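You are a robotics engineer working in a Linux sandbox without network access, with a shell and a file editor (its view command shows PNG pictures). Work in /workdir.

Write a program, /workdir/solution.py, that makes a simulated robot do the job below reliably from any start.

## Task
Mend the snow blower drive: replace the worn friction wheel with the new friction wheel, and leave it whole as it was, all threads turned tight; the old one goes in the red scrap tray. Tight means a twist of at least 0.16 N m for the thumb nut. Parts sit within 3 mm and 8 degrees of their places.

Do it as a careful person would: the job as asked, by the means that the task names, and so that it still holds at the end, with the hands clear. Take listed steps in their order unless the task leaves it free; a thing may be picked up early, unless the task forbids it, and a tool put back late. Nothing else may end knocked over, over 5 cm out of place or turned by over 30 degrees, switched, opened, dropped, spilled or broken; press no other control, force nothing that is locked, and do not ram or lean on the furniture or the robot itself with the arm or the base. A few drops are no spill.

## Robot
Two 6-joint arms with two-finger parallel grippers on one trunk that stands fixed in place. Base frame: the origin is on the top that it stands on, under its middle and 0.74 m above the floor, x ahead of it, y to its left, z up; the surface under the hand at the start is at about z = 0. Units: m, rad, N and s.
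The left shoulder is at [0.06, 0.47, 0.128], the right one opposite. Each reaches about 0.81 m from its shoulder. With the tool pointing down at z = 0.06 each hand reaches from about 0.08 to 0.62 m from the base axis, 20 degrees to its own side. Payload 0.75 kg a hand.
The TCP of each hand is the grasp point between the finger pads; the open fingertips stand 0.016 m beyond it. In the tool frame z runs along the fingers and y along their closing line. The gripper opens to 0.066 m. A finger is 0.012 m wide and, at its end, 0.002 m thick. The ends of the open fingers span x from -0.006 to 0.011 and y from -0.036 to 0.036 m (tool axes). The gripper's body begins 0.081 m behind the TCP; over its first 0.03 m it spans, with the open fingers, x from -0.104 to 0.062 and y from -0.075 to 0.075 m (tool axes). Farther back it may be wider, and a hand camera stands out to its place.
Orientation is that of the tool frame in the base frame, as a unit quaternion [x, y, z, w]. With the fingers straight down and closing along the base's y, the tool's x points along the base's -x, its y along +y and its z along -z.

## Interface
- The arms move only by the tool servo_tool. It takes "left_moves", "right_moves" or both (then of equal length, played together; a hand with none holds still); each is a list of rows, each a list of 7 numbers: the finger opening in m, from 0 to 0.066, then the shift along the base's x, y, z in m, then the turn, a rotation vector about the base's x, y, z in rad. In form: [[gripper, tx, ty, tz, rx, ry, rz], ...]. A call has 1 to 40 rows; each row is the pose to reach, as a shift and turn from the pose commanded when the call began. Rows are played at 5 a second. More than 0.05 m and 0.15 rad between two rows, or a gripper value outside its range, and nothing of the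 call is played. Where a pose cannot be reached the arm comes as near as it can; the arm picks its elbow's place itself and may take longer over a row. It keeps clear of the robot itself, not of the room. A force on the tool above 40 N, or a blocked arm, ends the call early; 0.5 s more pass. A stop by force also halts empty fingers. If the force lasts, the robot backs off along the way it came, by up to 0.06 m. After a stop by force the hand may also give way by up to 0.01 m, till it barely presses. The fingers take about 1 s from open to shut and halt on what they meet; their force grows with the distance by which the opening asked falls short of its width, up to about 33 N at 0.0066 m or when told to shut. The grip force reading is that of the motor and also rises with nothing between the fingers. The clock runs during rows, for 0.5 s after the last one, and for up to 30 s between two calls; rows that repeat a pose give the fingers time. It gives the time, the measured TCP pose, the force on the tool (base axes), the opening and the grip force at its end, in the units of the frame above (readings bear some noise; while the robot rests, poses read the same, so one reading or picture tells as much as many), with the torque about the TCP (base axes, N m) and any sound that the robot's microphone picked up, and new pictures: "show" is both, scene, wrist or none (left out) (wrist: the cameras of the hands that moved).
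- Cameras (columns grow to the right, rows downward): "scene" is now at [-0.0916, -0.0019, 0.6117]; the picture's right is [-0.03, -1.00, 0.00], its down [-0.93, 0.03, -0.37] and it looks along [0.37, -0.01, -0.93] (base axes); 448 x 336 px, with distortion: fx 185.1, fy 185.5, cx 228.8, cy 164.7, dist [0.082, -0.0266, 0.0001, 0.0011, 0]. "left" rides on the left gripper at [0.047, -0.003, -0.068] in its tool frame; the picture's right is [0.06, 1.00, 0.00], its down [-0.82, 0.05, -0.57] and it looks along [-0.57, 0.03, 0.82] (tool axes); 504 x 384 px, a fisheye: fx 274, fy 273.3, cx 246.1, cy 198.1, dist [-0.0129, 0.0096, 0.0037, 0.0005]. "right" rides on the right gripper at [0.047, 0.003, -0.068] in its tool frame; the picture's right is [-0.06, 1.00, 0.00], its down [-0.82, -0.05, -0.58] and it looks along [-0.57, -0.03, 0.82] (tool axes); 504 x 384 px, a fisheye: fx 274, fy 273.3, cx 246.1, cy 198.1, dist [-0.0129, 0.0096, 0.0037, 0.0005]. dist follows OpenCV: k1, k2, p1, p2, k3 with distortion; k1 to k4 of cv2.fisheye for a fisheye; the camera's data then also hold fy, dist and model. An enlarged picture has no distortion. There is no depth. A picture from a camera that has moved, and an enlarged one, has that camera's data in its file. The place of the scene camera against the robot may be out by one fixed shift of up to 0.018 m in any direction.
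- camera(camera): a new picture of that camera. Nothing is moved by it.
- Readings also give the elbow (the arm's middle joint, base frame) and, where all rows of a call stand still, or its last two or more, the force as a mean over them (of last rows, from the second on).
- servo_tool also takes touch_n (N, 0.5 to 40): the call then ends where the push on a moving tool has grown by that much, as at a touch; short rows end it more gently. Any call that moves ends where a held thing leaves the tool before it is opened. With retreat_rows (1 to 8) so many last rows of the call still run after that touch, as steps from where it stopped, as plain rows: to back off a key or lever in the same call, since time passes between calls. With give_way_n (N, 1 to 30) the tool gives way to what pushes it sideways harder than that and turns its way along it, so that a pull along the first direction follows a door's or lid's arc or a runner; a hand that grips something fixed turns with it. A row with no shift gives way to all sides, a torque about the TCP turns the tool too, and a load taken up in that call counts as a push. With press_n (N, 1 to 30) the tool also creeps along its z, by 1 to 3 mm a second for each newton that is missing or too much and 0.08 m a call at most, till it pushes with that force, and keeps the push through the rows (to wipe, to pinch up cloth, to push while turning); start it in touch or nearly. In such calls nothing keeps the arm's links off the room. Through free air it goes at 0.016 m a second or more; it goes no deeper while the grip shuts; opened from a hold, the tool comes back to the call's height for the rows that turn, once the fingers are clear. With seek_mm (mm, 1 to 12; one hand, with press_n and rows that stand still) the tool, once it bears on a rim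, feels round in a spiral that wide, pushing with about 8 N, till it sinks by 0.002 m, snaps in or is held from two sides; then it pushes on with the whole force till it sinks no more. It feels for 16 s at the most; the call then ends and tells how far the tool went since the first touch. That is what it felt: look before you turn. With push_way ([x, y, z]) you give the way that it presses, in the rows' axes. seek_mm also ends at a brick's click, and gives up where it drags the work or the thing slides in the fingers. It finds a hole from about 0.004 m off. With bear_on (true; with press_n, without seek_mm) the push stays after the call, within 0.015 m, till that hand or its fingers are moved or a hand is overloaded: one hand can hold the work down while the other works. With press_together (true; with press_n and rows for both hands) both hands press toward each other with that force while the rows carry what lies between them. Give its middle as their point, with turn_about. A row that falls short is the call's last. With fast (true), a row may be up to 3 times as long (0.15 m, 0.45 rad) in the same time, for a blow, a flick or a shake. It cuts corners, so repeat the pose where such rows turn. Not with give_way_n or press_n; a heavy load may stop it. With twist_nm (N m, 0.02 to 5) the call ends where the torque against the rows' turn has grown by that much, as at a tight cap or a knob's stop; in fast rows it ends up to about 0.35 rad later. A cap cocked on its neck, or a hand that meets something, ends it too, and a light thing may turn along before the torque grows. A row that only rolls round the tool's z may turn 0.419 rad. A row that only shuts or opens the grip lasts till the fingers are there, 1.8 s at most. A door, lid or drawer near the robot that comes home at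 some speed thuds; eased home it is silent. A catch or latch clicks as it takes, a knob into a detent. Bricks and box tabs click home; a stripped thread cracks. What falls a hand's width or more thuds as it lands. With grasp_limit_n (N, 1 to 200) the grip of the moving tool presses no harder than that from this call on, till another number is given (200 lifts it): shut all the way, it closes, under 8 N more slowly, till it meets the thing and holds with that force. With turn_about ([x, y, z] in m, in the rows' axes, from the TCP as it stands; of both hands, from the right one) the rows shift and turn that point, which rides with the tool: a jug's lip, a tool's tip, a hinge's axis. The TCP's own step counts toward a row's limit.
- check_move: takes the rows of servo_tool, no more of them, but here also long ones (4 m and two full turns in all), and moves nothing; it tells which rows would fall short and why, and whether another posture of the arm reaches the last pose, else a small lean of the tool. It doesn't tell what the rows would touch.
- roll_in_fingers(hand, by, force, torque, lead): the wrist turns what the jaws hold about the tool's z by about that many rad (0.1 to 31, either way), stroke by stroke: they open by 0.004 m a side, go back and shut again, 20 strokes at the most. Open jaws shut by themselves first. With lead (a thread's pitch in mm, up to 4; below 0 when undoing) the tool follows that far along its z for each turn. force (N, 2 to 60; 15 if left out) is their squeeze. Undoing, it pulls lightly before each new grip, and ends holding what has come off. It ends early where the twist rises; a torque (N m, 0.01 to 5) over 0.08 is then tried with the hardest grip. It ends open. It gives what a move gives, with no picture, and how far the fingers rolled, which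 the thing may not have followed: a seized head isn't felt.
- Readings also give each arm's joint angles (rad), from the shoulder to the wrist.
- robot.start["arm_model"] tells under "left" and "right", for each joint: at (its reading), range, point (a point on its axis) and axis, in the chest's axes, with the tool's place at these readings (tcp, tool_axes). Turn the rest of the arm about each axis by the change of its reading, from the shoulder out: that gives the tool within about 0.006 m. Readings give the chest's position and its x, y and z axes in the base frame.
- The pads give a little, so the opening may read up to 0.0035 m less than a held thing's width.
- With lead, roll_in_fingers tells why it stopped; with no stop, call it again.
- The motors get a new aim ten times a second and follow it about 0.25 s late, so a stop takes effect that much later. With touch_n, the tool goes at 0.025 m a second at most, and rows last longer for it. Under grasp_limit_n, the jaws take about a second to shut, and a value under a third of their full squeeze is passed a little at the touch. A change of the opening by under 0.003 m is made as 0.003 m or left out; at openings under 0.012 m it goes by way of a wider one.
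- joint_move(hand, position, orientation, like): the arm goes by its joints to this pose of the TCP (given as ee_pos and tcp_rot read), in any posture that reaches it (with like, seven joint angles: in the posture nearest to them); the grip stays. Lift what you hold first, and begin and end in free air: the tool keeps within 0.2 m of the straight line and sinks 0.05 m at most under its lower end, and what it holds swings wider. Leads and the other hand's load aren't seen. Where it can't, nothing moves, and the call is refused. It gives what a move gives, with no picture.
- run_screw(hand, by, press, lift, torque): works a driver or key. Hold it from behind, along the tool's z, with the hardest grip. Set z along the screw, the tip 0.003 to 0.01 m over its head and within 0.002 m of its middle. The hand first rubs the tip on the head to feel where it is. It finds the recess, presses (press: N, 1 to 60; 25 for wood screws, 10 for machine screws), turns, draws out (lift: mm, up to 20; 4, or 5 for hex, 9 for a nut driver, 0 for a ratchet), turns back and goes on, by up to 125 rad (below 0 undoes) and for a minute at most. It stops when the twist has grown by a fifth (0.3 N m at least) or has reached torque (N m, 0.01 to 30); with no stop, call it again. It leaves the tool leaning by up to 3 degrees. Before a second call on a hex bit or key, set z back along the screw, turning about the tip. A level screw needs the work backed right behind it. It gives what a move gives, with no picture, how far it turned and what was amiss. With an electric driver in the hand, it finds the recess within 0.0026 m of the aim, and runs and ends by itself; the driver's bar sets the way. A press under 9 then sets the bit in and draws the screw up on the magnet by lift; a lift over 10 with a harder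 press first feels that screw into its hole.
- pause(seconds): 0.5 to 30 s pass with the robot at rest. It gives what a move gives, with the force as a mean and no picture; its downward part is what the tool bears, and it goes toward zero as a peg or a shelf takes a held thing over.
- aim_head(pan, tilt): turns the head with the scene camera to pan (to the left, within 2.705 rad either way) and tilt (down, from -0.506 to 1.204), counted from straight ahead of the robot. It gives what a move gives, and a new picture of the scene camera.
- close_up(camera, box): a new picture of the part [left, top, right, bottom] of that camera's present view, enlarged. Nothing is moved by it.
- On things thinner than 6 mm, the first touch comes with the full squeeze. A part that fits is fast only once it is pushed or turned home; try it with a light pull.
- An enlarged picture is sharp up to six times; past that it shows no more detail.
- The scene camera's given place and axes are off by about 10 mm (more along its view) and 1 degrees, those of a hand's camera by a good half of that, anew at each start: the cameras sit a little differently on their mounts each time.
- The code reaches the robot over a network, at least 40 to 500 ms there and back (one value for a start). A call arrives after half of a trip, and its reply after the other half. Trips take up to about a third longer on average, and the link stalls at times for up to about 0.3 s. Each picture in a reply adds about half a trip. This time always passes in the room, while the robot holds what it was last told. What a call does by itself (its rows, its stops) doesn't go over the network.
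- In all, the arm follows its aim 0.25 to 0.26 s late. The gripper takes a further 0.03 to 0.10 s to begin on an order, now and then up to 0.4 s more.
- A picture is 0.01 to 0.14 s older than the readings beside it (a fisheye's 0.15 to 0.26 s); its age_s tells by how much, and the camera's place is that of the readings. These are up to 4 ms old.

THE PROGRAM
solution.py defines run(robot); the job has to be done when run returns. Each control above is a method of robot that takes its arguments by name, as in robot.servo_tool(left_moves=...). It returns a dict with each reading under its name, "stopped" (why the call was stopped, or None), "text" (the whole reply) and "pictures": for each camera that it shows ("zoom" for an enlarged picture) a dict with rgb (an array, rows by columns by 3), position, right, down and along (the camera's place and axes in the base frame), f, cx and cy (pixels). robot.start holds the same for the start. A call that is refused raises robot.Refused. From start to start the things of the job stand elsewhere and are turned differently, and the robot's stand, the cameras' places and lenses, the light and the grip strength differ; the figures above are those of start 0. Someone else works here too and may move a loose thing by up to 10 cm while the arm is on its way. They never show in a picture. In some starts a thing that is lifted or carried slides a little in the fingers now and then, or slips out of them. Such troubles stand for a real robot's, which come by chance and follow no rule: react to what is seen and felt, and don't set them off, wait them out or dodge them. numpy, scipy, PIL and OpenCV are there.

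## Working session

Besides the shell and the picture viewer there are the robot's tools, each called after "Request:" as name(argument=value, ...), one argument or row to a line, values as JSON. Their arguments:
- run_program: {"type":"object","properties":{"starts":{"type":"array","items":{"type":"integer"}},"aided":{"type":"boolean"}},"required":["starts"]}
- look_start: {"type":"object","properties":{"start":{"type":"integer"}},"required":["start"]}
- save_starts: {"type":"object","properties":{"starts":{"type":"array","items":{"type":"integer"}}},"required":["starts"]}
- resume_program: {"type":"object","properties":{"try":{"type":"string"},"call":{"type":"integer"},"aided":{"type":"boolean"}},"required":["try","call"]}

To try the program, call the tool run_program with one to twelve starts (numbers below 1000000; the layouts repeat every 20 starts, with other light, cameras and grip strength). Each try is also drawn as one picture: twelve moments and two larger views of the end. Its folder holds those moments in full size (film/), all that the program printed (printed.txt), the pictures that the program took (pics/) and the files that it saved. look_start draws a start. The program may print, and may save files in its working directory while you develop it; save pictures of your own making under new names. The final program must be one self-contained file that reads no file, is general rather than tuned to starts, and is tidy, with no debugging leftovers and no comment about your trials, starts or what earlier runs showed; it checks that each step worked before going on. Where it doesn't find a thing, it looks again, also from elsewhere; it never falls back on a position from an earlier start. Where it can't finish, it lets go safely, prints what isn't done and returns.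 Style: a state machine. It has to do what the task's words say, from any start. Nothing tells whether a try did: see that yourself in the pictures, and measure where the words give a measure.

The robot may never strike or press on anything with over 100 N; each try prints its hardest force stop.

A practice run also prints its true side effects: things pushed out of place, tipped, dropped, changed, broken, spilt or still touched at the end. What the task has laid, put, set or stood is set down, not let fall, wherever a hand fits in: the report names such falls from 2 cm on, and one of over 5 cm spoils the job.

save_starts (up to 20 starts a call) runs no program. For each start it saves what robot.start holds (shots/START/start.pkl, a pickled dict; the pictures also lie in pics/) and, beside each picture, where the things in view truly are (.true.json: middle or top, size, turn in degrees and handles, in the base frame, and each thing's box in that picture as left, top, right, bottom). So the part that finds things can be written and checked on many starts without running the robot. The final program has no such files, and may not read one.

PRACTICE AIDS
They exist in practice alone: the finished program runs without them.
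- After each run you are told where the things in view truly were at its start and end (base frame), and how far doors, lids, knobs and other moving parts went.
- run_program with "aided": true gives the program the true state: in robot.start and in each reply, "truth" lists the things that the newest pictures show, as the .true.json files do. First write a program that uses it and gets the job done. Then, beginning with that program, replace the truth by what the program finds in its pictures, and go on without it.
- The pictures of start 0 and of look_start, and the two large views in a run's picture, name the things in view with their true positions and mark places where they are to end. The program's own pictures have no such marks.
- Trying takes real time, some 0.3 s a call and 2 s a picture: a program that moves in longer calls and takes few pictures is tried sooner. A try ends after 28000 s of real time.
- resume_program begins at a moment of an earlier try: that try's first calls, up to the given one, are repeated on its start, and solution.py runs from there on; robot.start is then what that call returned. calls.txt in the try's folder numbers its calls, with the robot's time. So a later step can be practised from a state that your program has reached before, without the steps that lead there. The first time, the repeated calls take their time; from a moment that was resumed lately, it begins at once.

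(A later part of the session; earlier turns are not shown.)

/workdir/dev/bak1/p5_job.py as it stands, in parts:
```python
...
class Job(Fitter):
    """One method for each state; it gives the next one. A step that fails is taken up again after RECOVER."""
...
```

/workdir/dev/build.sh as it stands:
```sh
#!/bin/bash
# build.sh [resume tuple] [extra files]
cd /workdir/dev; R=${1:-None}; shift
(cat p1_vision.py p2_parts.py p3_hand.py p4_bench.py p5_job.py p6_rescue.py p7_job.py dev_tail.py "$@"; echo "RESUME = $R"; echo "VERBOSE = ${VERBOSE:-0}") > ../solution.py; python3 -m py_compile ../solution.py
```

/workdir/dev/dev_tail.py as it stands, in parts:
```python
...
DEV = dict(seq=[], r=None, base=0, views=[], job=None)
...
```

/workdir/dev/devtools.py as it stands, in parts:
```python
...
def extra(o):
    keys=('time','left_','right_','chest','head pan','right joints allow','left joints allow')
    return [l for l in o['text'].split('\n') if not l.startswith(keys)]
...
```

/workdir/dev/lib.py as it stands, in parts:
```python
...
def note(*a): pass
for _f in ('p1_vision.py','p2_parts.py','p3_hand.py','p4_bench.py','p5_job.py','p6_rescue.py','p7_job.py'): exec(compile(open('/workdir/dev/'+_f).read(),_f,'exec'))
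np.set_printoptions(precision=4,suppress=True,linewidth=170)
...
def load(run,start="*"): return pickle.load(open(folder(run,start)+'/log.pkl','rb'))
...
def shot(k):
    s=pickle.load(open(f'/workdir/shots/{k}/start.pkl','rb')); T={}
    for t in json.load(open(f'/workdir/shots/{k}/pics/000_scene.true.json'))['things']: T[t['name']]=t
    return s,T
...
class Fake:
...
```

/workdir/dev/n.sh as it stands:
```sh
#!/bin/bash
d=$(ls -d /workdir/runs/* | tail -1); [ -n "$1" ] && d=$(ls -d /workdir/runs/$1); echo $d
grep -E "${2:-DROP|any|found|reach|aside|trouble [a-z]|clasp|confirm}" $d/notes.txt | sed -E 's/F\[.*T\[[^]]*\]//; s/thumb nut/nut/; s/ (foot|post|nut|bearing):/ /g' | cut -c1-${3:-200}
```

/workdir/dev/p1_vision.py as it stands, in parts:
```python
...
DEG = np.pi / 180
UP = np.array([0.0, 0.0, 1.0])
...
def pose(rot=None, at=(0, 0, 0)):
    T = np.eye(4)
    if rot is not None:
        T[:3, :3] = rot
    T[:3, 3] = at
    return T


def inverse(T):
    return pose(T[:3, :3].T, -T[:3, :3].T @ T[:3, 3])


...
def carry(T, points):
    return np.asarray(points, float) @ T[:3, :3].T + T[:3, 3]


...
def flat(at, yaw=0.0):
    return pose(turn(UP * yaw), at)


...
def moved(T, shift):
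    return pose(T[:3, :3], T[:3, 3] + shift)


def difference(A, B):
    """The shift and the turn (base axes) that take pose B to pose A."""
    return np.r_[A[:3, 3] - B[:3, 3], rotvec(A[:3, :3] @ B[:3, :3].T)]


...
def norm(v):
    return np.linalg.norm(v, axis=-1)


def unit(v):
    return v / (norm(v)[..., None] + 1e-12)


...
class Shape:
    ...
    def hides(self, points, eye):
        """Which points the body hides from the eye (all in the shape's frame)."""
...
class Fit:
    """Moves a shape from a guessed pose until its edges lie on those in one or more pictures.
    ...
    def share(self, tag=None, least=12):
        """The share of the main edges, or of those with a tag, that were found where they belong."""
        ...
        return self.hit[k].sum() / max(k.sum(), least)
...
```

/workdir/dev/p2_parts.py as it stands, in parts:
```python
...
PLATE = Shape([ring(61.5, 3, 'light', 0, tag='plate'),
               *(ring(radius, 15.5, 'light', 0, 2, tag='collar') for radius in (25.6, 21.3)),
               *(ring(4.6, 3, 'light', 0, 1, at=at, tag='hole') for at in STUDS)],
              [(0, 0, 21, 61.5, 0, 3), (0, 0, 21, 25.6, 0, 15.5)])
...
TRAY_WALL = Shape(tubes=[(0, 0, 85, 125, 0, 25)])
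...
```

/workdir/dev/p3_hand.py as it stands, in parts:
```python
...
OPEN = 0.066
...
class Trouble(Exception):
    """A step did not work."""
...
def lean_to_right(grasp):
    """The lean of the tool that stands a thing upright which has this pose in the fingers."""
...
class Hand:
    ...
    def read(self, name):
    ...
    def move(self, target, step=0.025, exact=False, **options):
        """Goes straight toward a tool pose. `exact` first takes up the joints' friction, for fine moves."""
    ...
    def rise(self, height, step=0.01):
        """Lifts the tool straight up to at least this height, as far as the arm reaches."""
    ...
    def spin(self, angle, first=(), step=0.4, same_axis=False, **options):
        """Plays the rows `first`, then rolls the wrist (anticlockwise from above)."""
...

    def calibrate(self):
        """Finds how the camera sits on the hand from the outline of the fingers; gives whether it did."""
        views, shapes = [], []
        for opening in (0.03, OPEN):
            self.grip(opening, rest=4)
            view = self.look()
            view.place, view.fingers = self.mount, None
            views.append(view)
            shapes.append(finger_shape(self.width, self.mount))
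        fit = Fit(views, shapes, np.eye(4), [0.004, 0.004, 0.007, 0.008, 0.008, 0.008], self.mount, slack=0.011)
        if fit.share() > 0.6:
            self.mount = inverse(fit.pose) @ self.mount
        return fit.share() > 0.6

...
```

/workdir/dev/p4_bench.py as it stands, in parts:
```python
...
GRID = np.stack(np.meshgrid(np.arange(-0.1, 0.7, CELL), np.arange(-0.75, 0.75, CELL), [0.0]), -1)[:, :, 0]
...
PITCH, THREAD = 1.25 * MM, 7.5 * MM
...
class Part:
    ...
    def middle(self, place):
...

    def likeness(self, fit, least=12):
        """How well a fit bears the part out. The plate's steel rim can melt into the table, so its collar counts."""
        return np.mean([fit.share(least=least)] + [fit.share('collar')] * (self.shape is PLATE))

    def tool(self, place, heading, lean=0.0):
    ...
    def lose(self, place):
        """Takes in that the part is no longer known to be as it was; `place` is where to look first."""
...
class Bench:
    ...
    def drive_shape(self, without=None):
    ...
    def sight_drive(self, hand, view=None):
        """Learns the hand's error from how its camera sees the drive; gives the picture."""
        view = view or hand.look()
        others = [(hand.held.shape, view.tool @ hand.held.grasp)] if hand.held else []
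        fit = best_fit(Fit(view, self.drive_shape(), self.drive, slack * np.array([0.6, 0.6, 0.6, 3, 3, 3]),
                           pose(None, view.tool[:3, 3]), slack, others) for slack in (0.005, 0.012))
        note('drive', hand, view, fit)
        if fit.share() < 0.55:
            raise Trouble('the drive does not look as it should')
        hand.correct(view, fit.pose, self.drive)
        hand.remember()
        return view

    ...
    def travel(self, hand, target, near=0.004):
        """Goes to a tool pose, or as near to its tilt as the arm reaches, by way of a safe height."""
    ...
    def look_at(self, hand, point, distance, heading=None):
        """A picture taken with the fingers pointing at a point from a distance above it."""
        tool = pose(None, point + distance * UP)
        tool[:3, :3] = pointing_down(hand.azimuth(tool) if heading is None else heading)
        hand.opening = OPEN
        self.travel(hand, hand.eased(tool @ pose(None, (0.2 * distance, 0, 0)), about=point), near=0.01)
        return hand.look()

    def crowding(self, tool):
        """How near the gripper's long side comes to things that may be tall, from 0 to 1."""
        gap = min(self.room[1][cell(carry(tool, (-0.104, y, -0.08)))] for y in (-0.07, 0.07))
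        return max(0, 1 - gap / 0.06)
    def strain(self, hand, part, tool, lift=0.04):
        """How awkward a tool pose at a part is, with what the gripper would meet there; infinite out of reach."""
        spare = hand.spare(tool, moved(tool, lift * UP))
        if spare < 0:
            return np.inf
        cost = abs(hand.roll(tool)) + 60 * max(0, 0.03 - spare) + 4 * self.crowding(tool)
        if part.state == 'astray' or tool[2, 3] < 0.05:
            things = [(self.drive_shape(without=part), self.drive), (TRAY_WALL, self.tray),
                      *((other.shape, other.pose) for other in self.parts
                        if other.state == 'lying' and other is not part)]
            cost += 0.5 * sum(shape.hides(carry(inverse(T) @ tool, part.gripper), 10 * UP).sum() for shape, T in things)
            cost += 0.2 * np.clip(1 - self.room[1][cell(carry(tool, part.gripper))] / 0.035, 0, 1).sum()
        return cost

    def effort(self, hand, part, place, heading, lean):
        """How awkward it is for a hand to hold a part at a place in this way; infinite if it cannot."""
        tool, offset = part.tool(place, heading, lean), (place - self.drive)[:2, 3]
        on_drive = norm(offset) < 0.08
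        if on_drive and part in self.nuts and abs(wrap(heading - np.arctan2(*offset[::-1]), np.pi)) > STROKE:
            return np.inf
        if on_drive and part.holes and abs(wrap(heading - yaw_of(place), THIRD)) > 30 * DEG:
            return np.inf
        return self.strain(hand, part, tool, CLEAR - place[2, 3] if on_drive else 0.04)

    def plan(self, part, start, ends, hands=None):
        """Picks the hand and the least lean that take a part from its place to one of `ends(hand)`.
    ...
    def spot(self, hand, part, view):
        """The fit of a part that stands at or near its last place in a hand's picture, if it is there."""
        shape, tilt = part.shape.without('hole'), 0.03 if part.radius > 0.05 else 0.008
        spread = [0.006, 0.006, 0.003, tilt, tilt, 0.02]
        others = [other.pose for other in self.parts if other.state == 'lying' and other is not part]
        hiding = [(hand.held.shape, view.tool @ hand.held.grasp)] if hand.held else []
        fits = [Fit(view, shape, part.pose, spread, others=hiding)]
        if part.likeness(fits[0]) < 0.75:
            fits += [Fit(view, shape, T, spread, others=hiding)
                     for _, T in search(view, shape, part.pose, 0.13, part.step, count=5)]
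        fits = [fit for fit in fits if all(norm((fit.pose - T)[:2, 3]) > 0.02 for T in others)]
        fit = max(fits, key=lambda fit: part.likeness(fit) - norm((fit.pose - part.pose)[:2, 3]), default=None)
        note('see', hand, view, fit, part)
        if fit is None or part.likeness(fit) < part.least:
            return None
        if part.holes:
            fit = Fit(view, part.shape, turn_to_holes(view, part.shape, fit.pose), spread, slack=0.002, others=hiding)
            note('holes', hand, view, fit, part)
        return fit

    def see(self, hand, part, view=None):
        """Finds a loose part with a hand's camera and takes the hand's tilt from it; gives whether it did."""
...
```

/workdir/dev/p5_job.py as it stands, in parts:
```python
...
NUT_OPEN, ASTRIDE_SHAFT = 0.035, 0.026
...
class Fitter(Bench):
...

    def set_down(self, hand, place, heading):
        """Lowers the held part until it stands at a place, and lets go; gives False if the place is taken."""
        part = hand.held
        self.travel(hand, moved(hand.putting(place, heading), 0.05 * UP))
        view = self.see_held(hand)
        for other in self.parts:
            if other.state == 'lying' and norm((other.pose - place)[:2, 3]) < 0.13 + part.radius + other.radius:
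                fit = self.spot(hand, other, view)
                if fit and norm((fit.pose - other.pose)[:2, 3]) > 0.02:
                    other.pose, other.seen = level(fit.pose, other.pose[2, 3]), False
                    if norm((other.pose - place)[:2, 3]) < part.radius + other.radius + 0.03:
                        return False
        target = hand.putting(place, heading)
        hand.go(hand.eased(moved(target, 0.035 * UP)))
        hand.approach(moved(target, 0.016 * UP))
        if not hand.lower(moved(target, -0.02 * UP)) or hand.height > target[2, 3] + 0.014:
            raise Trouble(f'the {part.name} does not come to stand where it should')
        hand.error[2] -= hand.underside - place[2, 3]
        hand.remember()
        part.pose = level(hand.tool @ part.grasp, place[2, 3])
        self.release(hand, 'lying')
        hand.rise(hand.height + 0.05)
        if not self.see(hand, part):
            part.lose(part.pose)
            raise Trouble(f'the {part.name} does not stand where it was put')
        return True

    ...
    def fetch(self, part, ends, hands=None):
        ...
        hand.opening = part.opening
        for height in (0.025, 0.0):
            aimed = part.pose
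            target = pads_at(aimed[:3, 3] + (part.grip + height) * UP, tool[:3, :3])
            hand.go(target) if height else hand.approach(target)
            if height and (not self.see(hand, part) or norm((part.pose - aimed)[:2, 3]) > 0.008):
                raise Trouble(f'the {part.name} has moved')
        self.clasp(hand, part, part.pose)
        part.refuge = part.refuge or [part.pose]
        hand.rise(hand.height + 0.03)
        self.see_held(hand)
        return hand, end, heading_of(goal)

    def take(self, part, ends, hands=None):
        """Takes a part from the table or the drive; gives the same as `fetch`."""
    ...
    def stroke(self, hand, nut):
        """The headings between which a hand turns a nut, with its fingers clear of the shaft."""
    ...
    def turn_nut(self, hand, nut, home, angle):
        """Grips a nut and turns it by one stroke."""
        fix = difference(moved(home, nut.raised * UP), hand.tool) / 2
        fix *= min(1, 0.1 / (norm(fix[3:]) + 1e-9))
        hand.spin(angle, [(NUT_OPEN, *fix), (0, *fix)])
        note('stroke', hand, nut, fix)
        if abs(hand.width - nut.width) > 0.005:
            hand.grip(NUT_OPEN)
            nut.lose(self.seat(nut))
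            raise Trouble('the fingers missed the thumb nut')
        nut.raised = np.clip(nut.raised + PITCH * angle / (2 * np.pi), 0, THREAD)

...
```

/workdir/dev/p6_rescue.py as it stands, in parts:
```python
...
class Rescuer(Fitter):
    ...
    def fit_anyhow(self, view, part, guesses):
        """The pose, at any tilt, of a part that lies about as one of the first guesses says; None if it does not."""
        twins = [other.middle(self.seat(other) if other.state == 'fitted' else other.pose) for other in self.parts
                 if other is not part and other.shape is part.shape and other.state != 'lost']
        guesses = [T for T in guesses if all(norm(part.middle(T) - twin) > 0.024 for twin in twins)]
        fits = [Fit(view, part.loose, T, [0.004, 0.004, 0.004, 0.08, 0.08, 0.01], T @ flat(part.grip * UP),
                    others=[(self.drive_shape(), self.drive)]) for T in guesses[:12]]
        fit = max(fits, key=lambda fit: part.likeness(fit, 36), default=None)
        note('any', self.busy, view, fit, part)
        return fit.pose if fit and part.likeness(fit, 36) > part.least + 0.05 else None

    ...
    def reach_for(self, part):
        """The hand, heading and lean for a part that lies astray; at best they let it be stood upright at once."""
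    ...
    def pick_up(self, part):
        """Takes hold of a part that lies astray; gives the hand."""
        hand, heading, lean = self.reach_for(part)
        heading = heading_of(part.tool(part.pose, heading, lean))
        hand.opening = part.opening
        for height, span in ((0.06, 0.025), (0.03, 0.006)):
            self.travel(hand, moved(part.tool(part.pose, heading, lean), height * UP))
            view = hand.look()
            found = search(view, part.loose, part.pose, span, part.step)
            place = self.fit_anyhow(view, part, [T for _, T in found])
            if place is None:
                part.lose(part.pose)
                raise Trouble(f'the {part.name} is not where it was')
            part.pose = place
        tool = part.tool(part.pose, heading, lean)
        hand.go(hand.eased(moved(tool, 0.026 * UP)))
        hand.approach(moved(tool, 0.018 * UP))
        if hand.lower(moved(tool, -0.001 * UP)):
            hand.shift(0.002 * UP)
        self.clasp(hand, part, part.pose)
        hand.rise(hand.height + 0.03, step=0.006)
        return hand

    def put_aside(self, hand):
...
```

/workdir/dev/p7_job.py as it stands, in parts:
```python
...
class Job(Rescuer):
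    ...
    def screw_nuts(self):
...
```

```bash
cd /workdir/dev; python3 - <<'E'
def sub(f,a,b):
    s=open(f).read(); assert s.count(a)==1,(f,a,s.count(a)); open(f,'w').write(s.replace(a,b))
B,J,R='p4_bench.py','p5_job.py','p6_rescue.py'
sub(B,"""    def likeness(self, fit, least=12):
        \"\"\"How well a fit bears the part out. The plate's steel rim can melt into the table, so its collar counts.\"\"\"
        return np.mean([fit.share(least=least)] + [fit.share('collar')] * (self.shape is PLATE))
""","""    def likeness(self, fit):
        \"\"\"How well a fit bears the part out; a scrap of outline is not enough. The plate's steel rim can melt into
        the table, so its collar counts too.\"\"\"
        least = 60 if self.radius > 0.05 else 32
        return np.mean([fit.share(tag, least) for tag in ((None, 'collar') if self.shape is PLATE else (None,))])
""")
sub(R,"part.likeness(fit, 36), default","part.likeness(fit), default")
sub(R,"key=lambda fit: part.likeness(fit), default","key=part.likeness, default")
sub(R,"part.likeness(fit, 36) >","part.likeness(fit) >")
sub(B,"""        hiding = [(hand.held.shape, view.tool @ hand.held.grasp)] if hand.held else []
        fits = [Fit(view, shape, part.pose""","""        hiding = [(self.drive_shape(), self.drive), *hand.load(view)]
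        fits = [Fit(view, shape, part.pose""")
sub(B,"""        others = [(hand.held.shape, view.tool @ hand.held.grasp)] if hand.held else []
""","")
sub(B,"pose(None, view.tool[:3, 3]), slack, others) for slack","pose(None, view.tool[:3, 3]), slack, hand.load(view)) for slack")
sub('p3_hand.py',"""    def calibrate(self):
""","""    def load(self, view):
        \"\"\"The shape and pose of what the hand held, if anything, when it took a picture.\"\"\"
        return [(self.held.shape, view.tool @ self.held.grasp)] if self.held else []

    def calibrate(self):
""")
sub(B,"""            things = [(self.drive_shape(without=part), self.drive), (TRAY_WALL, self.tray),
                      *((other.shape, other.pose) for other in self.parts
                        if other.state == 'lying' and other is not part)]
            cost += 0.5 * sum(shape.hides(carry(inverse(T) @ tool, part.gripper), 10 * UP).sum() for shape, T in things)
""","""            things = [(self.drive_shape(without=part), self.drive), (TRAY_WALL, self.tray),
                      *((other.shape, other.pose) for other in self.parts
                        if other.state == 'lying' and other is not part)]
            met = [shape.hides(carry(inverse(T) @ tool, part.gripper), 10 * UP).sum() for shape, T in things]
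            cost += np.inf if met[0] > 3 and tool[2, 3] < 0.05 else 0.5 * sum(met)
""")
sub(B,"""        \"\"\"How awkward a tool pose at a part is, with what the gripper would meet there; infinite out of reach.\"\"\"""","""        \"\"\"How awkward a tool pose at a part is, with what the gripper would meet there; infinite out of reach or
        under the drive.\"\"\"""")
sub(B,"        on_drive = norm(offset) < 0.08\n","        on_drive = place[2, 3] > 0.03\n")
sub(J,"""            hand.opening = OPEN
            self.travel(hand, moved(tool, 0.06 * UP))
            if not self.see(hand, part):
                part.lose(planned)
                raise Trouble(f'the {part.name} is not where it was')
            change, first, part.seen = difference(part.pose, planned), not part.seen, True
""","""            first, hand.opening = not part.seen, OPEN
            part.lose(planned)
            self.travel(hand, moved(tool, 0.06 * UP))
            if not self.see(hand, part):
                raise Trouble(f'the {part.name} is not where it was')
            change, part.state, part.seen = difference(part.pose, planned), 'lying', True
""")
sub(J,"""        part.refuge = part.refuge or [part.pose]
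        hand.rise(hand.height + 0.03)
""","""        part.refuge = part.refuge or [part.pose]
        self.lift_clear(hand)
""")
sub(J,"""    def set_down(self, hand, place, heading):
""","""    def lift_clear(self, hand):
        \"\"\"Lifts a part that was just grasped a little, drawing it out first if it lies under the drive's rim.\"\"\"
        part = hand.held
        outward = (part.middle(part.pose) - self.drive[:3, 3]) * (1, 1, 0)
        overlap = part.radius + self.new.radius + 0.008 - norm(outward)
        if overlap > 0 and hand.height < 0.05:
            hand.move(moved(hand.tool, overlap * unit(outward) + 0.006 * UP), step=0.006, exact=True)
        hand.rise(hand.height + 0.03, step=0.008)

    def set_down(self, hand, place, heading):
""")
sub(R,"""        hand.rise(hand.height + 0.03, step=0.006)
        return hand
""","""        self.lift_clear(hand)
        return hand
""")
sub(J,"""        \"\"\"Grips a nut and turns it by one stroke.\"\"\"
""","""        \"\"\"Grips a nut and turns it by one stroke; bears down on one whose thread has yet to take.\"\"\"
""")
sub(J,"""        hand.spin(angle, [(NUT_OPEN, *fix), (0, *fix)])
""","""        starting = angle < 0 and nut.raised > THREAD - PITCH / 3
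        hand.spin(angle, [(NUT_OPEN, *fix), (0, *fix)], **({'press_n': 2} if starting else {}))
""")
E
cat > t21.py <<'E'
from lib import *
j=Job(Fake(shot(0)[0])); j.drive=flat((0.29,-0.05,0)); j.tray=flat((0.28,0.22,0)); j.room=(np.ones(GRID.shape[:2]),)*2
j.worn.state='scrapped'; j.new.state='fitted'
for part in (j.nuts[0],j.bearing,j.plate):
  for q in j.parts[:5]: q.state='fitted' if q is j.plate or part is j.bearing else 'scrapped'
  for r in ((0.075,0.085,0.095,0.105,0.12) if part is not j.plate else (0.115,0.125,0.14,0.16)):
    out=[]
    for a in (0,-60,-120,180,100):
        part.state='lying'; part.pose=moved(j.drive,r*np.array([np.cos(a*DEG),np.sin(a*DEG),0]))
        try:
            hand,end,tool,goal=j.plan(part,part.pose,lambda h:[j.drive@flat(part.seat+0.0075*UP)])
            out.append(f"{hand.side[0]} lean{lean_to_right(inverse(tool))/DEG:.0f} met{j.drive_shape(without=part).hides(carry(inverse(j.drive)@tool,part.gripper),10*UP).sum()}")
        except Trouble:
            try: h,hd,le=j.reach_for(part); out.append(f'rescue lean{le/DEG:.0f}')
            except Trouble: out.append('none')
    print(part.name,r,out)
E
time python3 t21.py; grep -E "===" ../runs/027_start18/notes.txt | awk '{printf "%s:%s ",$1,$4}'; echo;  grep -E "===" ../runs/024_start11/notes.txt | awk '{printf "%s:%s ",$1,$4}'
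```

```text
thumb nut 0.075 ['none', 'none', 'none', 'none', 'none']
thumb nut 0.085 ['r lean-6 met0', 'r lean6 met2', 'r lean6 met2', 'r lean6 met2', 'r lean-6 met0']
thumb nut 0.095 ['r lean-0 met0', 'r lean-0 met1', 'r lean-0 met1', 'r lean-0 met1', 'r lean-0 met0']
thumb nut 0.105 ['r lean-0 met0', 'r lean-0 met0', 'r lean-0 met0', 'r lean-0 met0', 'r lean-0 met0']
thumb nut 0.12 ['r lean-0 met0', 'r lean-0 met0', 'r lean-0 met0', 'r lean-0 met0', 'r lean-0 met0']
bearing 0.075 ['r lean21 met0', 'r lean21 met0', 'r lean21 met0', 'none', 'l lean21 met0']
bearing 0.085 ['r lean-6 met1', 'r lean-3 met3', 'r lean9 met2', 'r lean-3 met3', 'r lean-6 met1']
bearing 0.095 ['r lean-0 met1', 'r lean-0 met0', 'r lean-0 met2', 'r lean-0 met0', 'r lean-0 met1']
bearing 0.105 ['r lean-0 met0', 'r lean-0 met0', 'r lean-0 met2', 'r lean-0 met0', 'r lean-0 met1']
bearing 0.12 ['r lean-0 met0', 'r lean-0 met0', 'r lean-0 met0', 'r lean-0 met0', 'r lean-0 met0']
clamp plate 0.115 ['r lean-0 met0', 'r lean-0 met1', 'r lean-0 met0', 'r lean-0 met1', 'r lean-0 met0']
clamp plate 0.125 ['r lean-0 met0', 'r lean-0 met0', 'r lean-0 met2', 'r lean-3 met0', 'r lean3 met0']
clamp plate 0.14 ['r lean-0 met0', 'r lean-0 met0', 'r lean-0 met0', 'r lean-6 met0', 'l lean6 met0']
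clamp plate 0.16 ['r lean-0 met0', 'r lean-0 met0', 'r lean-0 met0', 'r lean-12 met0', 'l lean-6 met0']
0:SURVEY 31:PULL_BEARING 44:RECOVER 45:RECOVER 49:PULL_BEARING 78:UNDO_NUTS 166:UNDO_NUTS 257:UNDO_NUTS 335:UNDO_NUTS 335:LIFT_PLATE 367:SCRAP_WHEEL 404:SCRAP_WHEEL 404:FIT_WHEEL 428:RECOVER 433:FIT_WHEEL 483:FIT_PLATE 526:SCREW_NUTS 539:RECOVER 544:SCREW_NUTS 580:SCREW_NUTS 645:SCREW_NUTS 682:SCREW_NUTS 762:SCREW_NUTS 799:SCREW_NUTS 859:SCREW_NUTS 859:FIT_BEARING 895:PUSH_BEARING 915:INSPECT 
0:SURVEY 30:PULL_BEARING 60:UNDO_NUTS 146:UNDO_NUTS 237:UNDO_NUTS 317:UNDO_NUTS 317:LIFT_PLATE 358:SCRAP_WHEEL 396:SCRAP_WHEEL 396:FIT_WHEEL 455:FIT_PLATE 498:SCREW_NUTS 574:SCREW_NUTS 638:SCREW_NUTS 721:SCREW_NUTS 802:SCREW_NUTS 854:SCREW_NUTS 919:SCREW_NUTS 919:FIT_BEARING 954:PUSH_BEARING 974:INSPECT 
real	0m23.849s
user	0m24.022s
sys	0m0.028s
```

```bash
cd /workdir/dev; cat > x9.py <<'E'
def experiment(job):
    job.screw_nuts()
    log=DEV['r'].log
    for n,(name,k,o) in enumerate(log):
        if name=='servo_tool' and n>1:
            side='left' if 'left_moves' in k else 'right'
            if k[side+'_moves'][-1][0]==0 or 'press_n' in log[n-1][1]:
                print(n,'P' if 'press_n' in k else '', 'z%.1f'%(o[side+'_ee_pos'][2]*1e3), o[side+'_wrist_force'][2], 't%.0f'%o['time'], [l[:80] for l in extra(o)] if 'press_n' in k else '', end='; ')
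E
./build.sh "(27,18,682)" x9.py
```

```text
(no output)
```

Request:
resume_program(
  try="027_start18",
  call=682,
  aided=true,
)

```text
start 18: the program ran to its end; ended at 1450 s after 105 calls; force stops 0; side effects: none; picture: runs/045_start18/film.png
truly, at the start (base frame, m): new friction wheel middle [0.092, -0.259, 0.012], turned 146.0 degrees; clamp plate middle [0.24, 0.0, 0.061], turned -90.0 degrees; thumb nut middle [0.29, 0.0, 0.073], turned -90.0 degrees; thumb nut middle [0.215, 0.043, 0.073], turned -90.0 degrees; thumb nut middle [0.215, -0.043, 0.073], turned -90.0 degrees; ball bearing middle [0.24, 0.0, 0.111], turned -90.0 degrees; worn friction wheel middle [0.24, 0.0, 0.062], turned -90.0 degrees; scrap top [0.23, 0.27, 0.004], turned -90.0 degrees; leaflet middle [0.481, 0.314, 0.133], turned -88.0 degrees; red scrap tray middle [0.23, 0.27, 0.013], turned -90.0 degrees
truly, at the end (base frame, m): new friction wheel middle [0.239, 0.0, 0.062], turned 29.0 degrees; clamp plate middle [0.239, 0.0, 0.061], turned -90.0 degrees; thumb nut middle [0.29, 0.0, 0.073], turned 126.0 degrees; thumb nut middle [0.215, 0.043, 0.073], turned -16.0 degrees; thumb nut middle [0.345, -0.198, 0.017], turned -131.0 degrees; ball bearing middle [0.362, -0.12, 0.006], turned -88.0 degrees; worn friction wheel middle [0.229, 0.27, 0.016], turned -109.0 degrees; scrap top [0.23, 0.27, 0.004], turned -90.0 degrees; red scrap tray middle [0.23, 0.27, 0.013], turned -90.0 degrees; leaflet middle [0.481, 0.314, 0.133], turned -88.0 degrees
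16  z99.2 0.2 t1220 ; 17  z98.9 0.2 t1223 ; 19  z99.6 1.6 t1227 ; 20  z99.4 0.0 t1231 ; 22  z95.2 0.9 t1235 ; 23  z95.1 -0.8 t1239 ; 25  z93.2 -0.1 t1243 ; 26  z92.9 -3.5 t1247 ; 28  z94.9 -0.5 t1251 ; 29  z94.6 -6.8 t1255 ; 31  z95.1 -0.2 t1260 ; 32  z95.2 -6.1 t1263 ; 34  z95.7 -0.6 t1268 ; 35  z95.6 -7.1 t1272 ; 37  z95.6 0.0 t1276 ; 38  z95.4 -3.4 t1280 ; 40  z95.4 0.4 t1284 ; 41  z95.3 -5.6 t1288 ; 43  z95.3 0.2 t1292 ; 44  z95.1 -4.7 t1296 ; 46  z95.6 -0.2 t1300 ; 47  z95.2 -5.8 t1304 ; 49  z94.7 -0.1 t1308 ; 50  z94.6 -6.3 t1312 ; 52  z94.4 -3.4 t1316 ; 53  z94.4 -5.9 t1320 ; 55  z94.6 -0.3 t1324 ; 56  z94.6 -6.7 t1328 ; 58  z93.9 0.1 t1332 ; 59  z93.8 -5.4 t1336 ; 61  z94.3 0.2 t1340 ; 62  z94.1 -4.2 t1344 ; 64  z93.5 0.5 t1348 ; 65  z93.4 -3.2 t1352 ; 67  z93.5 -1.1 t1356 ; 68  z93.6 -0.4 t1360 ; 70  z93.4 -1.9 t1364 ; 71  z93.2 -1.7 t1368 ; 73  z93.2 -0.9 t1372 ; 74  z93.0 0.4 t1375 ; 76  z92.4 0.5 t1379 ; 77  z92.0 -5.3 t1383 ; 79  z91.9 0.2 t1388 ; 80  z91.7 -3.6 t1391 ; 82  z92.7 -1.4 t1396 ; 83  z92.6 -2.8 t1400 ; 85  z91.6 0.9 t1403 ; 86  z91.5 -0.6 t1407 ; 88  z91.1 -1.3 t1411 ; 89  z91.2 -4.5 t1415 ; 91  z91.7 -0.6 t1419 ; 92  z91.6 -0.9 t1423 ; 94  z91.1 -0.2 t1427 ; 95  z90.9 -4.3 t1431 ; 97  z90.5 -0.4 t1435 ; 98  z90.3 -5.7 t1439 ; 100  z90.0 -0.5 t1444 ; 101  z90.0 -0.1 t1445 ; 102  z90.0 0.5 t1446 ; 103  z90.0 0.3 t1448 ; 104  z90.0 1.2 t1449 ; wall 76
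```

```bash
cd /workdir/dev; ./n.sh "" "stroke|twist" | cut -c1-150 | awk 'NR<8 || /twist/'; ./build.sh "(24,11,721)" x9.py
```

```text
/workdir/runs/045_start18
698 stroke 7.50 miss [0.3,-0.1,-1.6,-0.3,0.2,-0.2] hd -10  w25.2   [([0.215, 0.043, 0.08], 4.0, 0)]
699 twist 0.08 left 1  w25.2   [([0.215, 0.043, 0.08], -74.0, 0)]
701 stroke 7.23 miss [1.4,-0.8,-2.5,-0.3,0.0,0.7] hd -11  w25.6   [([0.215, 0.043, 0.08], -74.0, 0)]
702 twist 0.04 left 0  w25.6   [([0.215, 0.043, 0.08], -151.0, 0)]
704 stroke 6.96 miss [1.7,-0.6,1.2,0.0,-0.1,0.8] hd -10  w25.2   [([0.215, 0.043, 0.08], -151.0, 0)]
705 twist 0.05 left 0  w25.2   [([0.215, 0.043, 0.08], 131.0, 0)]
708 twist 0.09 left 1  w25.2   [([0.215, 0.043, 0.079], 53.0, 0)]
711 twist 0.10 left 0  w25.6   [([0.215, 0.043, 0.079], -25.0, 0)]
714 twist 0.10 left 1  w25.2   [([0.215, 0.043, 0.079], -102.0, 0)]
717 twist 0.08 left 0  w25.6   [([0.215, 0.043, 0.079], -180.0, 0)]
720 twist 0.08 left 1  w25.2   [([0.215, 0.043, 0.078], 103.0, 0)]
723 twist 0.08 left 0  w25.6   [([0.215, 0.043, 0.078], 26.0, 0)]
726 twist 0.10 left 0  w25.2   [([0.215, 0.043, 0.078], -51.0, 0)]
729 twist 0.06 left 1  w25.6   [([0.215, 0.043, 0.077], -129.0, 0)]
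732 twist 0.08 left 0  w25.2   [([0.215, 0.043, 0.077], 153.0, 0)]
735 twist 0.06 left 0  w25.6   [([0.215, 0.043, 0.077], 77.0, 0)]
738 twist 0.13 left 1  w25.6   [([0.215, 0.043, 0.077], -1.0, 0)]
741 twist 0.07 left 0  w25.2   [([0.215, 0.043, 0.076], -78.0, 0)]
744 twist 0.07 left 1  w25.6   [([0.215, 0.043, 0.076], -156.0, 0)]
747 twist 0.06 left 0  w25.2   [([0.215, 0.043, 0.076], 127.0, 0)]
750 twist 0.04 left 0  w25.6   [([0.215, 0.043, 0.076], 49.0, 0)]
753 twist 0.06 left 0  w25.6   [([0.215, 0.043, 0.075], -28.0, 0)]
756 twist 0.07 left 1  w25.2   [([0.215, 0.043, 0.075], -106.0, 0)]
759 twist 0.09 left 1  w25.2   [([0.215, 0.043, 0.075], 176.0, 0)]
762 twist 0.09 left 0  w25.6   [([0.215, 0.043, 0.074], 99.0, 0)]
765 twist 0.10 left 0  w25.6   [([0.215, 0.043, 0.074], 21.0, 0)]
768 twist 0.07 left 1  w25.2   [([0.215, 0.043, 0.074], -56.0, 0)]
771 twist 0.07 left 0  w25.6   [([0.215, 0.043, 0.074], -133.0, 0)]
774 twist 0.07 left 0  w25.2   [([0.215, 0.043, 0.073], 149.0, 0)]
777 twist 0.08 left 1  w25.6   [([0.215, 0.043, 0.073], 72.0, 0)]
780 twist 0.28 left 1  w25.6   [([0.215, 0.043, 0.073], -6.0, 0)]
783 twist -0.34 left 71  w25.2 row 4 (right hand): the torque grew by the amount asked  [([0.215, 0.043, 0.073], -12.0, 0)]
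784 twist 0.36 left 68  w25.2   [([0.215, 0.043, 0.073], -15.0, 0)]
785 twist 0.37 left 63  w25.2   [([0.215, 0.043, 0.073], -16.0, 0)]
786 twist 0.59 left 58  w25.2   [([0.215, 0.043, 0.073], -16.0, 0)]
787 twist 0.01 left 0  w35.3   [([0.215, 0.043, 0.073], -16.0, 0)]
```

Request:
resume_program(
  try="024_start11",
  call=721,
  aided=true,
)

```text
start 11: the program ran to its end; ended at 1411 s after 102 calls; force stops 0; side effects: none; picture: runs/046_start11/film.png
truly, at the start (base frame, m): new friction wheel middle [0.218, -0.355, 0.012], turned -75.0 degrees; clamp plate middle [0.24, 0.0, 0.061], turned -90.0 degrees; thumb nut middle [0.29, 0.0, 0.073], turned -90.0 degrees; thumb nut middle [0.215, 0.043, 0.073], turned -90.0 degrees; thumb nut middle [0.215, -0.043, 0.073], turned -90.0 degrees; ball bearing middle [0.24, 0.0, 0.111], turned -90.0 degrees; worn friction wheel middle [0.24, 0.0, 0.062], turned -90.0 degrees; scrap top [0.23, 0.27, 0.004], turned -90.0 degrees; red scrap tray middle [0.23, 0.27, 0.013], turned -90.0 degrees; leaflet middle [0.503, 0.316, 0.133], turned -89.0 degrees
truly, at the end (base frame, m): new friction wheel middle [0.24, 0.0, 0.062], turned -89.0 degrees; clamp plate middle [0.239, -0.001, 0.061], turned -90.0 degrees; thumb nut middle [0.29, 0.0, 0.073], turned 91.0 degrees; thumb nut middle [0.215, 0.043, 0.073], turned 41.0 degrees; thumb nut middle [0.395, -0.097, 0.017], turned -125.0 degrees; ball bearing middle [0.332, -0.142, 0.006], turned -110.0 degrees; worn friction wheel middle [0.23, 0.268, 0.016], turned -91.0 degrees; scrap top [0.23, 0.27, 0.004], turned -90.0 degrees; red scrap tray middle [0.23, 0.27, 0.013], turned -90.0 degrees; leaflet middle [0.503, 0.316, 0.133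], turned -89.0 degrees
17  z98.1 0.0 t1194 ; 18  z97.5 -1.7 t1198 ; 20  z98.0 -1.5 t1202 ; 21  z97.7 -3.3 t1206 ; 23  z95.4 -0.2 t1210 ; 24  z95.2 -6.3 t1214 ; 26  z97.4 -0.9 t1218 ; 27  z97.1 -4.6 t1222 ; 29  z97.5 0.0 t1226 ; 30  z96.8 -1.7 t1230 ; 32  z97.8 -0.5 t1233 ; 33  z97.6 -2.4 t1237 ; 35  z97.1 -0.3 t1241 ; 36  z97.0 -4.7 t1245 ; 38  z97.3 0.1 t1249 ; 39  z97.0 -5.3 t1253 ; 41  z97.0 0.5 t1257 ; 42  z96.8 0.0 t1261 ; 44  z97.7 0.3 t1264 ; 45  z97.4 -5.0 t1268 ; 47  z96.4 0.1 t1272 ; 48  z96.0 -5.2 t1276 ; 50  z96.6 0.4 t1280 ; 51  z96.3 -2.3 t1284 ; 53  z96.5 -0.6 t1288 ; 54  z96.2 -4.9 t1292 ; 56  z95.8 0.3 t1295 ; 57  z95.4 -4.1 t1299 ; 59  z96.4 0.2 t1303 ; 60  z96.1 -0.2 t1307 ; 62  z96.0 -0.1 t1311 ; 63  z95.7 -4.8 t1315 ; 65  z94.9 -1.9 t1319 ; 66  z94.7 -5.1 t1323 ; 68  z94.1 0.0 t1327 ; 69  z93.9 -6.4 t1331 ; 71  z95.3 -0.2 t1335 ; 72  z95.0 -2.1 t1339 ; 74  z96.2 -0.4 t1343 ; 75  z95.9 0.4 t1346 ; 77  z93.8 0.0 t1350 ; 78  z93.3 -1.0 t1354 ; 80  z93.3 0.4 t1358 ; 81  z93.1 -6.5 t1362 ; 83  z93.5 -0.5 t1366 ; 84  z93.2 -4.8 t1370 ; 86  z93.8 0.6 t1373 ; 87  z93.6 -1.3 t1377 ; 89  z92.7 0.3 t1381 ; 90  z92.3 -3.3 t1385 ; 92  z92.8 0.7 t1389 ; 93  z92.4 0.2 t1393 ; 95  z92.3 0.5 t1397 ; 96  z92.2 -3.6 t1401 ; 98  z93.2 0.2 t1405 ; 99  z93.0 -0.3 t1407 ; 100  z93.0 -0.2 t1408 ; 101  z93.0 0.5 t1410 ; wall 76
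```

```bash
cd /workdir/dev; ./n.sh "" "stroke|twist" | cut -c1-150 | awk 'NR<8 || /twist/'
```

```text
/workdir/runs/046_start11
738 stroke 7.50 miss [0.3,-0.1,2.2,-0.5,-0.2,-0.4] hd -9  w25.2   [([0.215, 0.043, 0.081], 69.0, 1)]
739 twist 0.04 left 1  w25.2   [([0.215, 0.043, 0.08], -10.0, 0)]
741 stroke 7.22 miss [2.4,1.2,1.3,0.2,-0.1,0.8] hd -9  w25.5   [([0.215, 0.043, 0.08], -10.0, 0)]
742 twist 0.08 left 0  w25.5   [([0.215, 0.043, 0.08], -90.0, 0)]
744 stroke 6.95 miss [3.6,-0.3,3.4,0.2,-0.1,0.7] hd -9  w25.2   [([0.215, 0.043, 0.08], -90.0, 0)]
745 twist 0.08 left 0  w25.2   [([0.215, 0.043, 0.08], -169.0, 0)]
748 twist 0.09 left 0  w25.5   [([0.215, 0.043, 0.079], 111.0, 0)]
751 twist 0.08 left 1  w25.5   [([0.215, 0.043, 0.079], 31.0, 0)]
754 twist 0.05 left 0  w25.5   [([0.215, 0.043, 0.079], -48.0, 0)]
757 twist 0.06 left 0  w25.5   [([0.215, 0.043, 0.079], -128.0, 0)]
760 twist 0.05 left 1  w25.2   [([0.215, 0.043, 0.078], 152.0, 0)]
763 twist 0.07 left 0  w25.2   [([0.215, 0.043, 0.078], 73.0, 0)]
766 twist 0.10 left 0  w25.5   [([0.215, 0.043, 0.078], -6.0, 0)]
769 twist 0.08 left 1  w25.2   [([0.215, 0.043, 0.077], -85.0, 0)]
772 twist 0.05 left 0  w25.5   [([0.215, 0.043, 0.077], -165.0, 0)]
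775 twist 0.07 left 1  w25.5   [([0.215, 0.043, 0.077], 116.0, 0)]
778 twist 0.07 left 0  w25.2   [([0.215, 0.043, 0.077], 36.0, 0)]
781 twist 0.04 left 1  w25.5   [([0.215, 0.043, 0.076], -43.0, 0)]
784 twist 0.07 left 0  w25.2   [([0.215, 0.043, 0.076], -123.0, 0)]
787 twist 0.08 left 0  w25.5   [([0.215, 0.043, 0.076], 158.0, 0)]
790 twist 0.07 left 1  w25.2   [([0.215, 0.043, 0.075], 78.0, 0)]
793 twist 0.09 left 0  w25.5   [([0.215, 0.043, 0.075], -1.0, 0)]
796 twist 0.05 left 1  w25.2   [([0.215, 0.043, 0.075], -80.0, 0)]
799 twist 0.07 left 0  w25.5   [([0.215, 0.043, 0.075], -160.0, 0)]
802 twist 0.09 left 0  w25.5   [([0.215, 0.043, 0.074], 121.0, 0)]
805 twist 0.06 left 0  w25.5   [([0.215, 0.043, 0.074], 41.0, 0)]
808 twist 0.06 left 0  w25.5   [([0.215, 0.043, 0.074], -38.0, 0)]
811 twist 0.04 left 0  w25.5   [([0.215, 0.043, 0.074], -118.0, 0)]
814 twist 0.10 left 1  w25.5   [([0.215, 0.043, 0.073], 162.0, 0)]
817 twist 0.10 left 0  w25.5   [([0.215, 0.043, 0.073], 82.0, 0)]
820 twist -0.34 left 45  w25.5 row 9 (right hand): the torque grew by the amount asked  [([0.215, 0.043, 0.073], 48.0, 0)]
821 twist 0.34 left 42  w25.5   [([0.215, 0.043, 0.073], 45.0, 0)]
822 twist 0.47 left 37  w25.5   [([0.215, 0.043, 0.073], 41.0, 0)]
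823 twist 0.04 left 0  w35.5   [([0.215, 0.043, 0.073], 41.0, 0)]
```

```bash
cd /workdir/dev && ls -la && cat final.sh build.sh && wc -l p*.py
```

```text
total 500
drwxr-xr-x 5 agent agent  4096 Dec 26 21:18 .
drwxr-xr-x 8 agent agent  4096 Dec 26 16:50 ..
drwxr-xr-x 2 agent agent  4096 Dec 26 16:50 __pycache__
-rw-r--r-- 1 agent agent  1112 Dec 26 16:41 a1.py
-rw-r--r-- 1 agent agent   483 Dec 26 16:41 a2.py
-rw-r--r-- 1 agent agent   561 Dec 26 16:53 a3.py
-rw-r--r-- 1 agent agent  1101 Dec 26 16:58 a4.py
-rw-r--r-- 1 agent agent  2169 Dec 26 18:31 ba.py
-rw-r--r-- 1 agent agent  1654 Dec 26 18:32 ba2.py
drwxr-xr-x 2 agent agent  4096 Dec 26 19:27 bak1
drwxr-xr-x 2 agent agent  4096 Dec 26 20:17 bak2
-rwxr-xr-x 1 agent agent   300 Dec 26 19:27 build.sh
-rw-r--r-- 1 agent agent   533 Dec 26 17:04 crop.py
-rw-r--r-- 1 agent agent  7749 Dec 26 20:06 dev_tail.py
-rw-r--r-- 1 agent agent  1120 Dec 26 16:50 devtools.py
-rwxr-xr-x 1 agent agent  1321 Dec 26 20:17 final.sh
-rw-r--r-- 1 agent agent 88370 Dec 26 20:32 final_v1.py
-rw-r--r-- 1 agent agent  4179 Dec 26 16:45 fing.py
-rw-r--r-- 1 agent agent  1574 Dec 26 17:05 g2.py
-rw-r--r-- 1 agent agent  1424 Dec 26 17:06 g3.py
-rw-r--r-- 1 agent agent  4993 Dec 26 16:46 geo.py
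-rw-r--r-- 1 agent agent  1758 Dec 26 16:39 h.py
-rw-r--r-- 1 agent agent  1412 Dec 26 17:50 je.py
-rw-r--r-- 1 agent agent  1001 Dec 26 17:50 jr.py
-rw-r--r-- 1 agent agent  2050 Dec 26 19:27 lib.py
-rw-r--r-- 1 agent agent  6773 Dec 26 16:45 mounts.pkl
-rw-r--r-- 1 agent agent   853 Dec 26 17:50 mv.py
-rwxr-xr-x 1 agent agent   288 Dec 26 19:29 n.sh
-rw-r--r-- 1 agent agent  6767 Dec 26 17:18 old_p3_hand.py
-rw-r--r-- 1 agent agent 10524 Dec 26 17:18 old_p4_job.py
-rw-r--r-- 1 agent agent   622 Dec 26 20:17 p0_head.py
-rw-r--r-- 1 agent agent 16081 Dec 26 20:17 p1_vision.py
-rw-r--r-- 1 agent agent  5091 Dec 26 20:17 p2_parts.py
-rw-r--r-- 1 agent agent 17342 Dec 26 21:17 p3_hand.py
-rw-r--r-- 1 agent agent 18770 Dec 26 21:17 p4_bench.py
-rw-r--r-- 1 agent agent 16972 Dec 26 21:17 p5_job.py
-rw-r--r-- 1 agent agent  9283 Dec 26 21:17 p6_rescue.py
-rw-r--r-- 1 agent agent  6442 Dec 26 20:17 p7_job.py
-rw-r--r-- 1 agent agent   435 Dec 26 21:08 pv.py
-rw-r--r-- 1 agent agent  1507 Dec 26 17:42 resid.py
-rw-r--r-- 1 agent agent  1407 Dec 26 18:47 room.py
-rw-r--r-- 1 agent agent    70 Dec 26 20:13 seed.py
-rw-r--r-- 1 agent agent   432 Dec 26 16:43 show.py
-rw-r--r-- 1 agent agent   673 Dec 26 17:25 sv.py
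-rw-r--r-- 1 agent agent   681 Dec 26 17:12 t1.py
-rw-r--r-- 1 agent agent   604 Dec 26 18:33 t10.py
-rw-r--r-- 1 agent agent  1154 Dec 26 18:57 t11.py
-rw-r--r-- 1 agent agent  1036 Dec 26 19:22 t12.py
-rw-r--r-- 1 agent agent  1216 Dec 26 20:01 t13.py
-rw-r--r-- 1 agent agent  1300 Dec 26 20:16 t14.py
-rw-r--r-- 1 agent agent  1007 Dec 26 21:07 t15.py
-rw-r--r-- 1 agent agent  1387 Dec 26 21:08 t16.py
-rw-r--r-- 1 agent agent  1236 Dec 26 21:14 t17.py
-rw-r--r-- 1 agent agent   657 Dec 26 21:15 t18.py
-rw-r--r-- 1 agent agent  1129 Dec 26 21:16 t19.py
-rw-r--r-- 1 agent agent   687 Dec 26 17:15 t2.py
-rw-r--r-- 1 agent agent  1268 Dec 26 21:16 t20.py
-rw-r--r-- 1 agent agent  1032 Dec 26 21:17 t21.py
-rw-r--r-- 1 agent agent   784 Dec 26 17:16 t3.py
-rw-r--r-- 1 agent agent  2018 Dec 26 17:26 t4.py
-rw-r--r-- 1 agent agent  1418 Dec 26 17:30 t5.py
-rw-r--r-- 1 agent agent   560 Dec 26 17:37 t6.py
-rw-r--r-- 1 agent agent   484 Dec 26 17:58 t7.py
-rw-r--r-- 1 agent agent   732 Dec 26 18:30 t8.py
-rw-r--r-- 1 agent agent   822 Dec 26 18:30 t9.py
-rw-r--r-- 1 agent agent  5457 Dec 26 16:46 v.py
-rw-r--r-- 1 agent agent  2890 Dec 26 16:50 x1.py
-rw-r--r-- 1 agent agent  1609 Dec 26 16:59 x2.py
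-rw-r--r-- 1 agent agent  1549 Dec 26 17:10 x3.py
-rw-r--r-- 1 agent agent   835 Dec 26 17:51 x4.py
-rw-r--r-- 1 agent agent   987 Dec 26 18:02 x5.py
-rw-r--r-- 1 agent agent  2057 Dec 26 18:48 x6.py
-rw-r--r-- 1 agent agent   844 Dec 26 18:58 x7.py
-rw-r--r-- 1 agent agent  2207 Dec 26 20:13 x8.py
-rw-r--r-- 1 agent agent   472 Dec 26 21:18 x9.py
-rw-r--r-- 1 agent agent  4607 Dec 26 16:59 xbase.py
#!/bin/bash
cd /workdir/dev
cat p0_head.py p1_vision.py p2_parts.py p3_hand.py p4_bench.py p5_job.py p6_rescue.py p7_job.py | grep -vE "^\s*note\(" > ../solution.py
python3 -m py_compile ../solution.py; awk 'length>120{print FILENAME": "FNR" too long"}' ../solution.py; grep -n "note(" ../solution.py; wc -l ../solution.py
python3 - <<'P'
import ast,collections
s=open('/workdir/solution.py').read(); t=ast.parse(s)
use=collections.Counter(); defs=set()
for n in ast.walk(t):
    if isinstance(n,ast.Name): (use.update([n.id]) if isinstance(n.ctx,ast.Load) else defs.add(n.id))
    elif isinstance(n,ast.Attribute): (use.update([n.attr]) if isinstance(n.ctx,ast.Load) else defs.add(n.attr))
    elif isinstance(n,(ast.FunctionDef,ast.ClassDef)): defs.add(n.name)
    elif isinstance(n,ast.arg): defs.add(n.arg)
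    elif isinstance(n,ast.alias): defs.add(n.asname or n.name)
print('unused:',sorted(d for d in defs if not use[d] and not d.startswith('_')))
for f in ast.walk(t):
    if isinstance(f,ast.FunctionDef):
        st={n.id for n in ast.walk(f) if isinstance(n,ast.Name) and isinstance(n.ctx,ast.Store)}|{a.arg for a in ast.walk(f) if isinstance(a,ast.arg)}
        ld={n.id for n in ast.walk(f) if isinstance(n,ast.Name) and isinstance(n.ctx,ast.Load)}
        if st-ld-{'_','self'}: print(f.name,st-ld-{'_'})
P
#!/bin/bash
# build.sh [resume tuple] [extra files]
cd /workdir/dev; R=${1:-None}; shift
(cat p1_vision.py p2_parts.py p3_hand.py p4_bench.py p5_job.py p6_rescue.py p7_job.py dev_tail.py "$@"; echo "RESUME = $R"; echo "VERBOSE = ${VERBOSE:-0}") > ../solution.py; python3 -m py_compile ../solution.py
    9 p0_head.py
  382 p1_vision.py
   86 p2_parts.py
  371 p3_hand.py
  361 p4_bench.py
  354 p5_job.py
  173 p6_rescue.py
  180 p7_job.py
    7 pv.py
 1923 total
```

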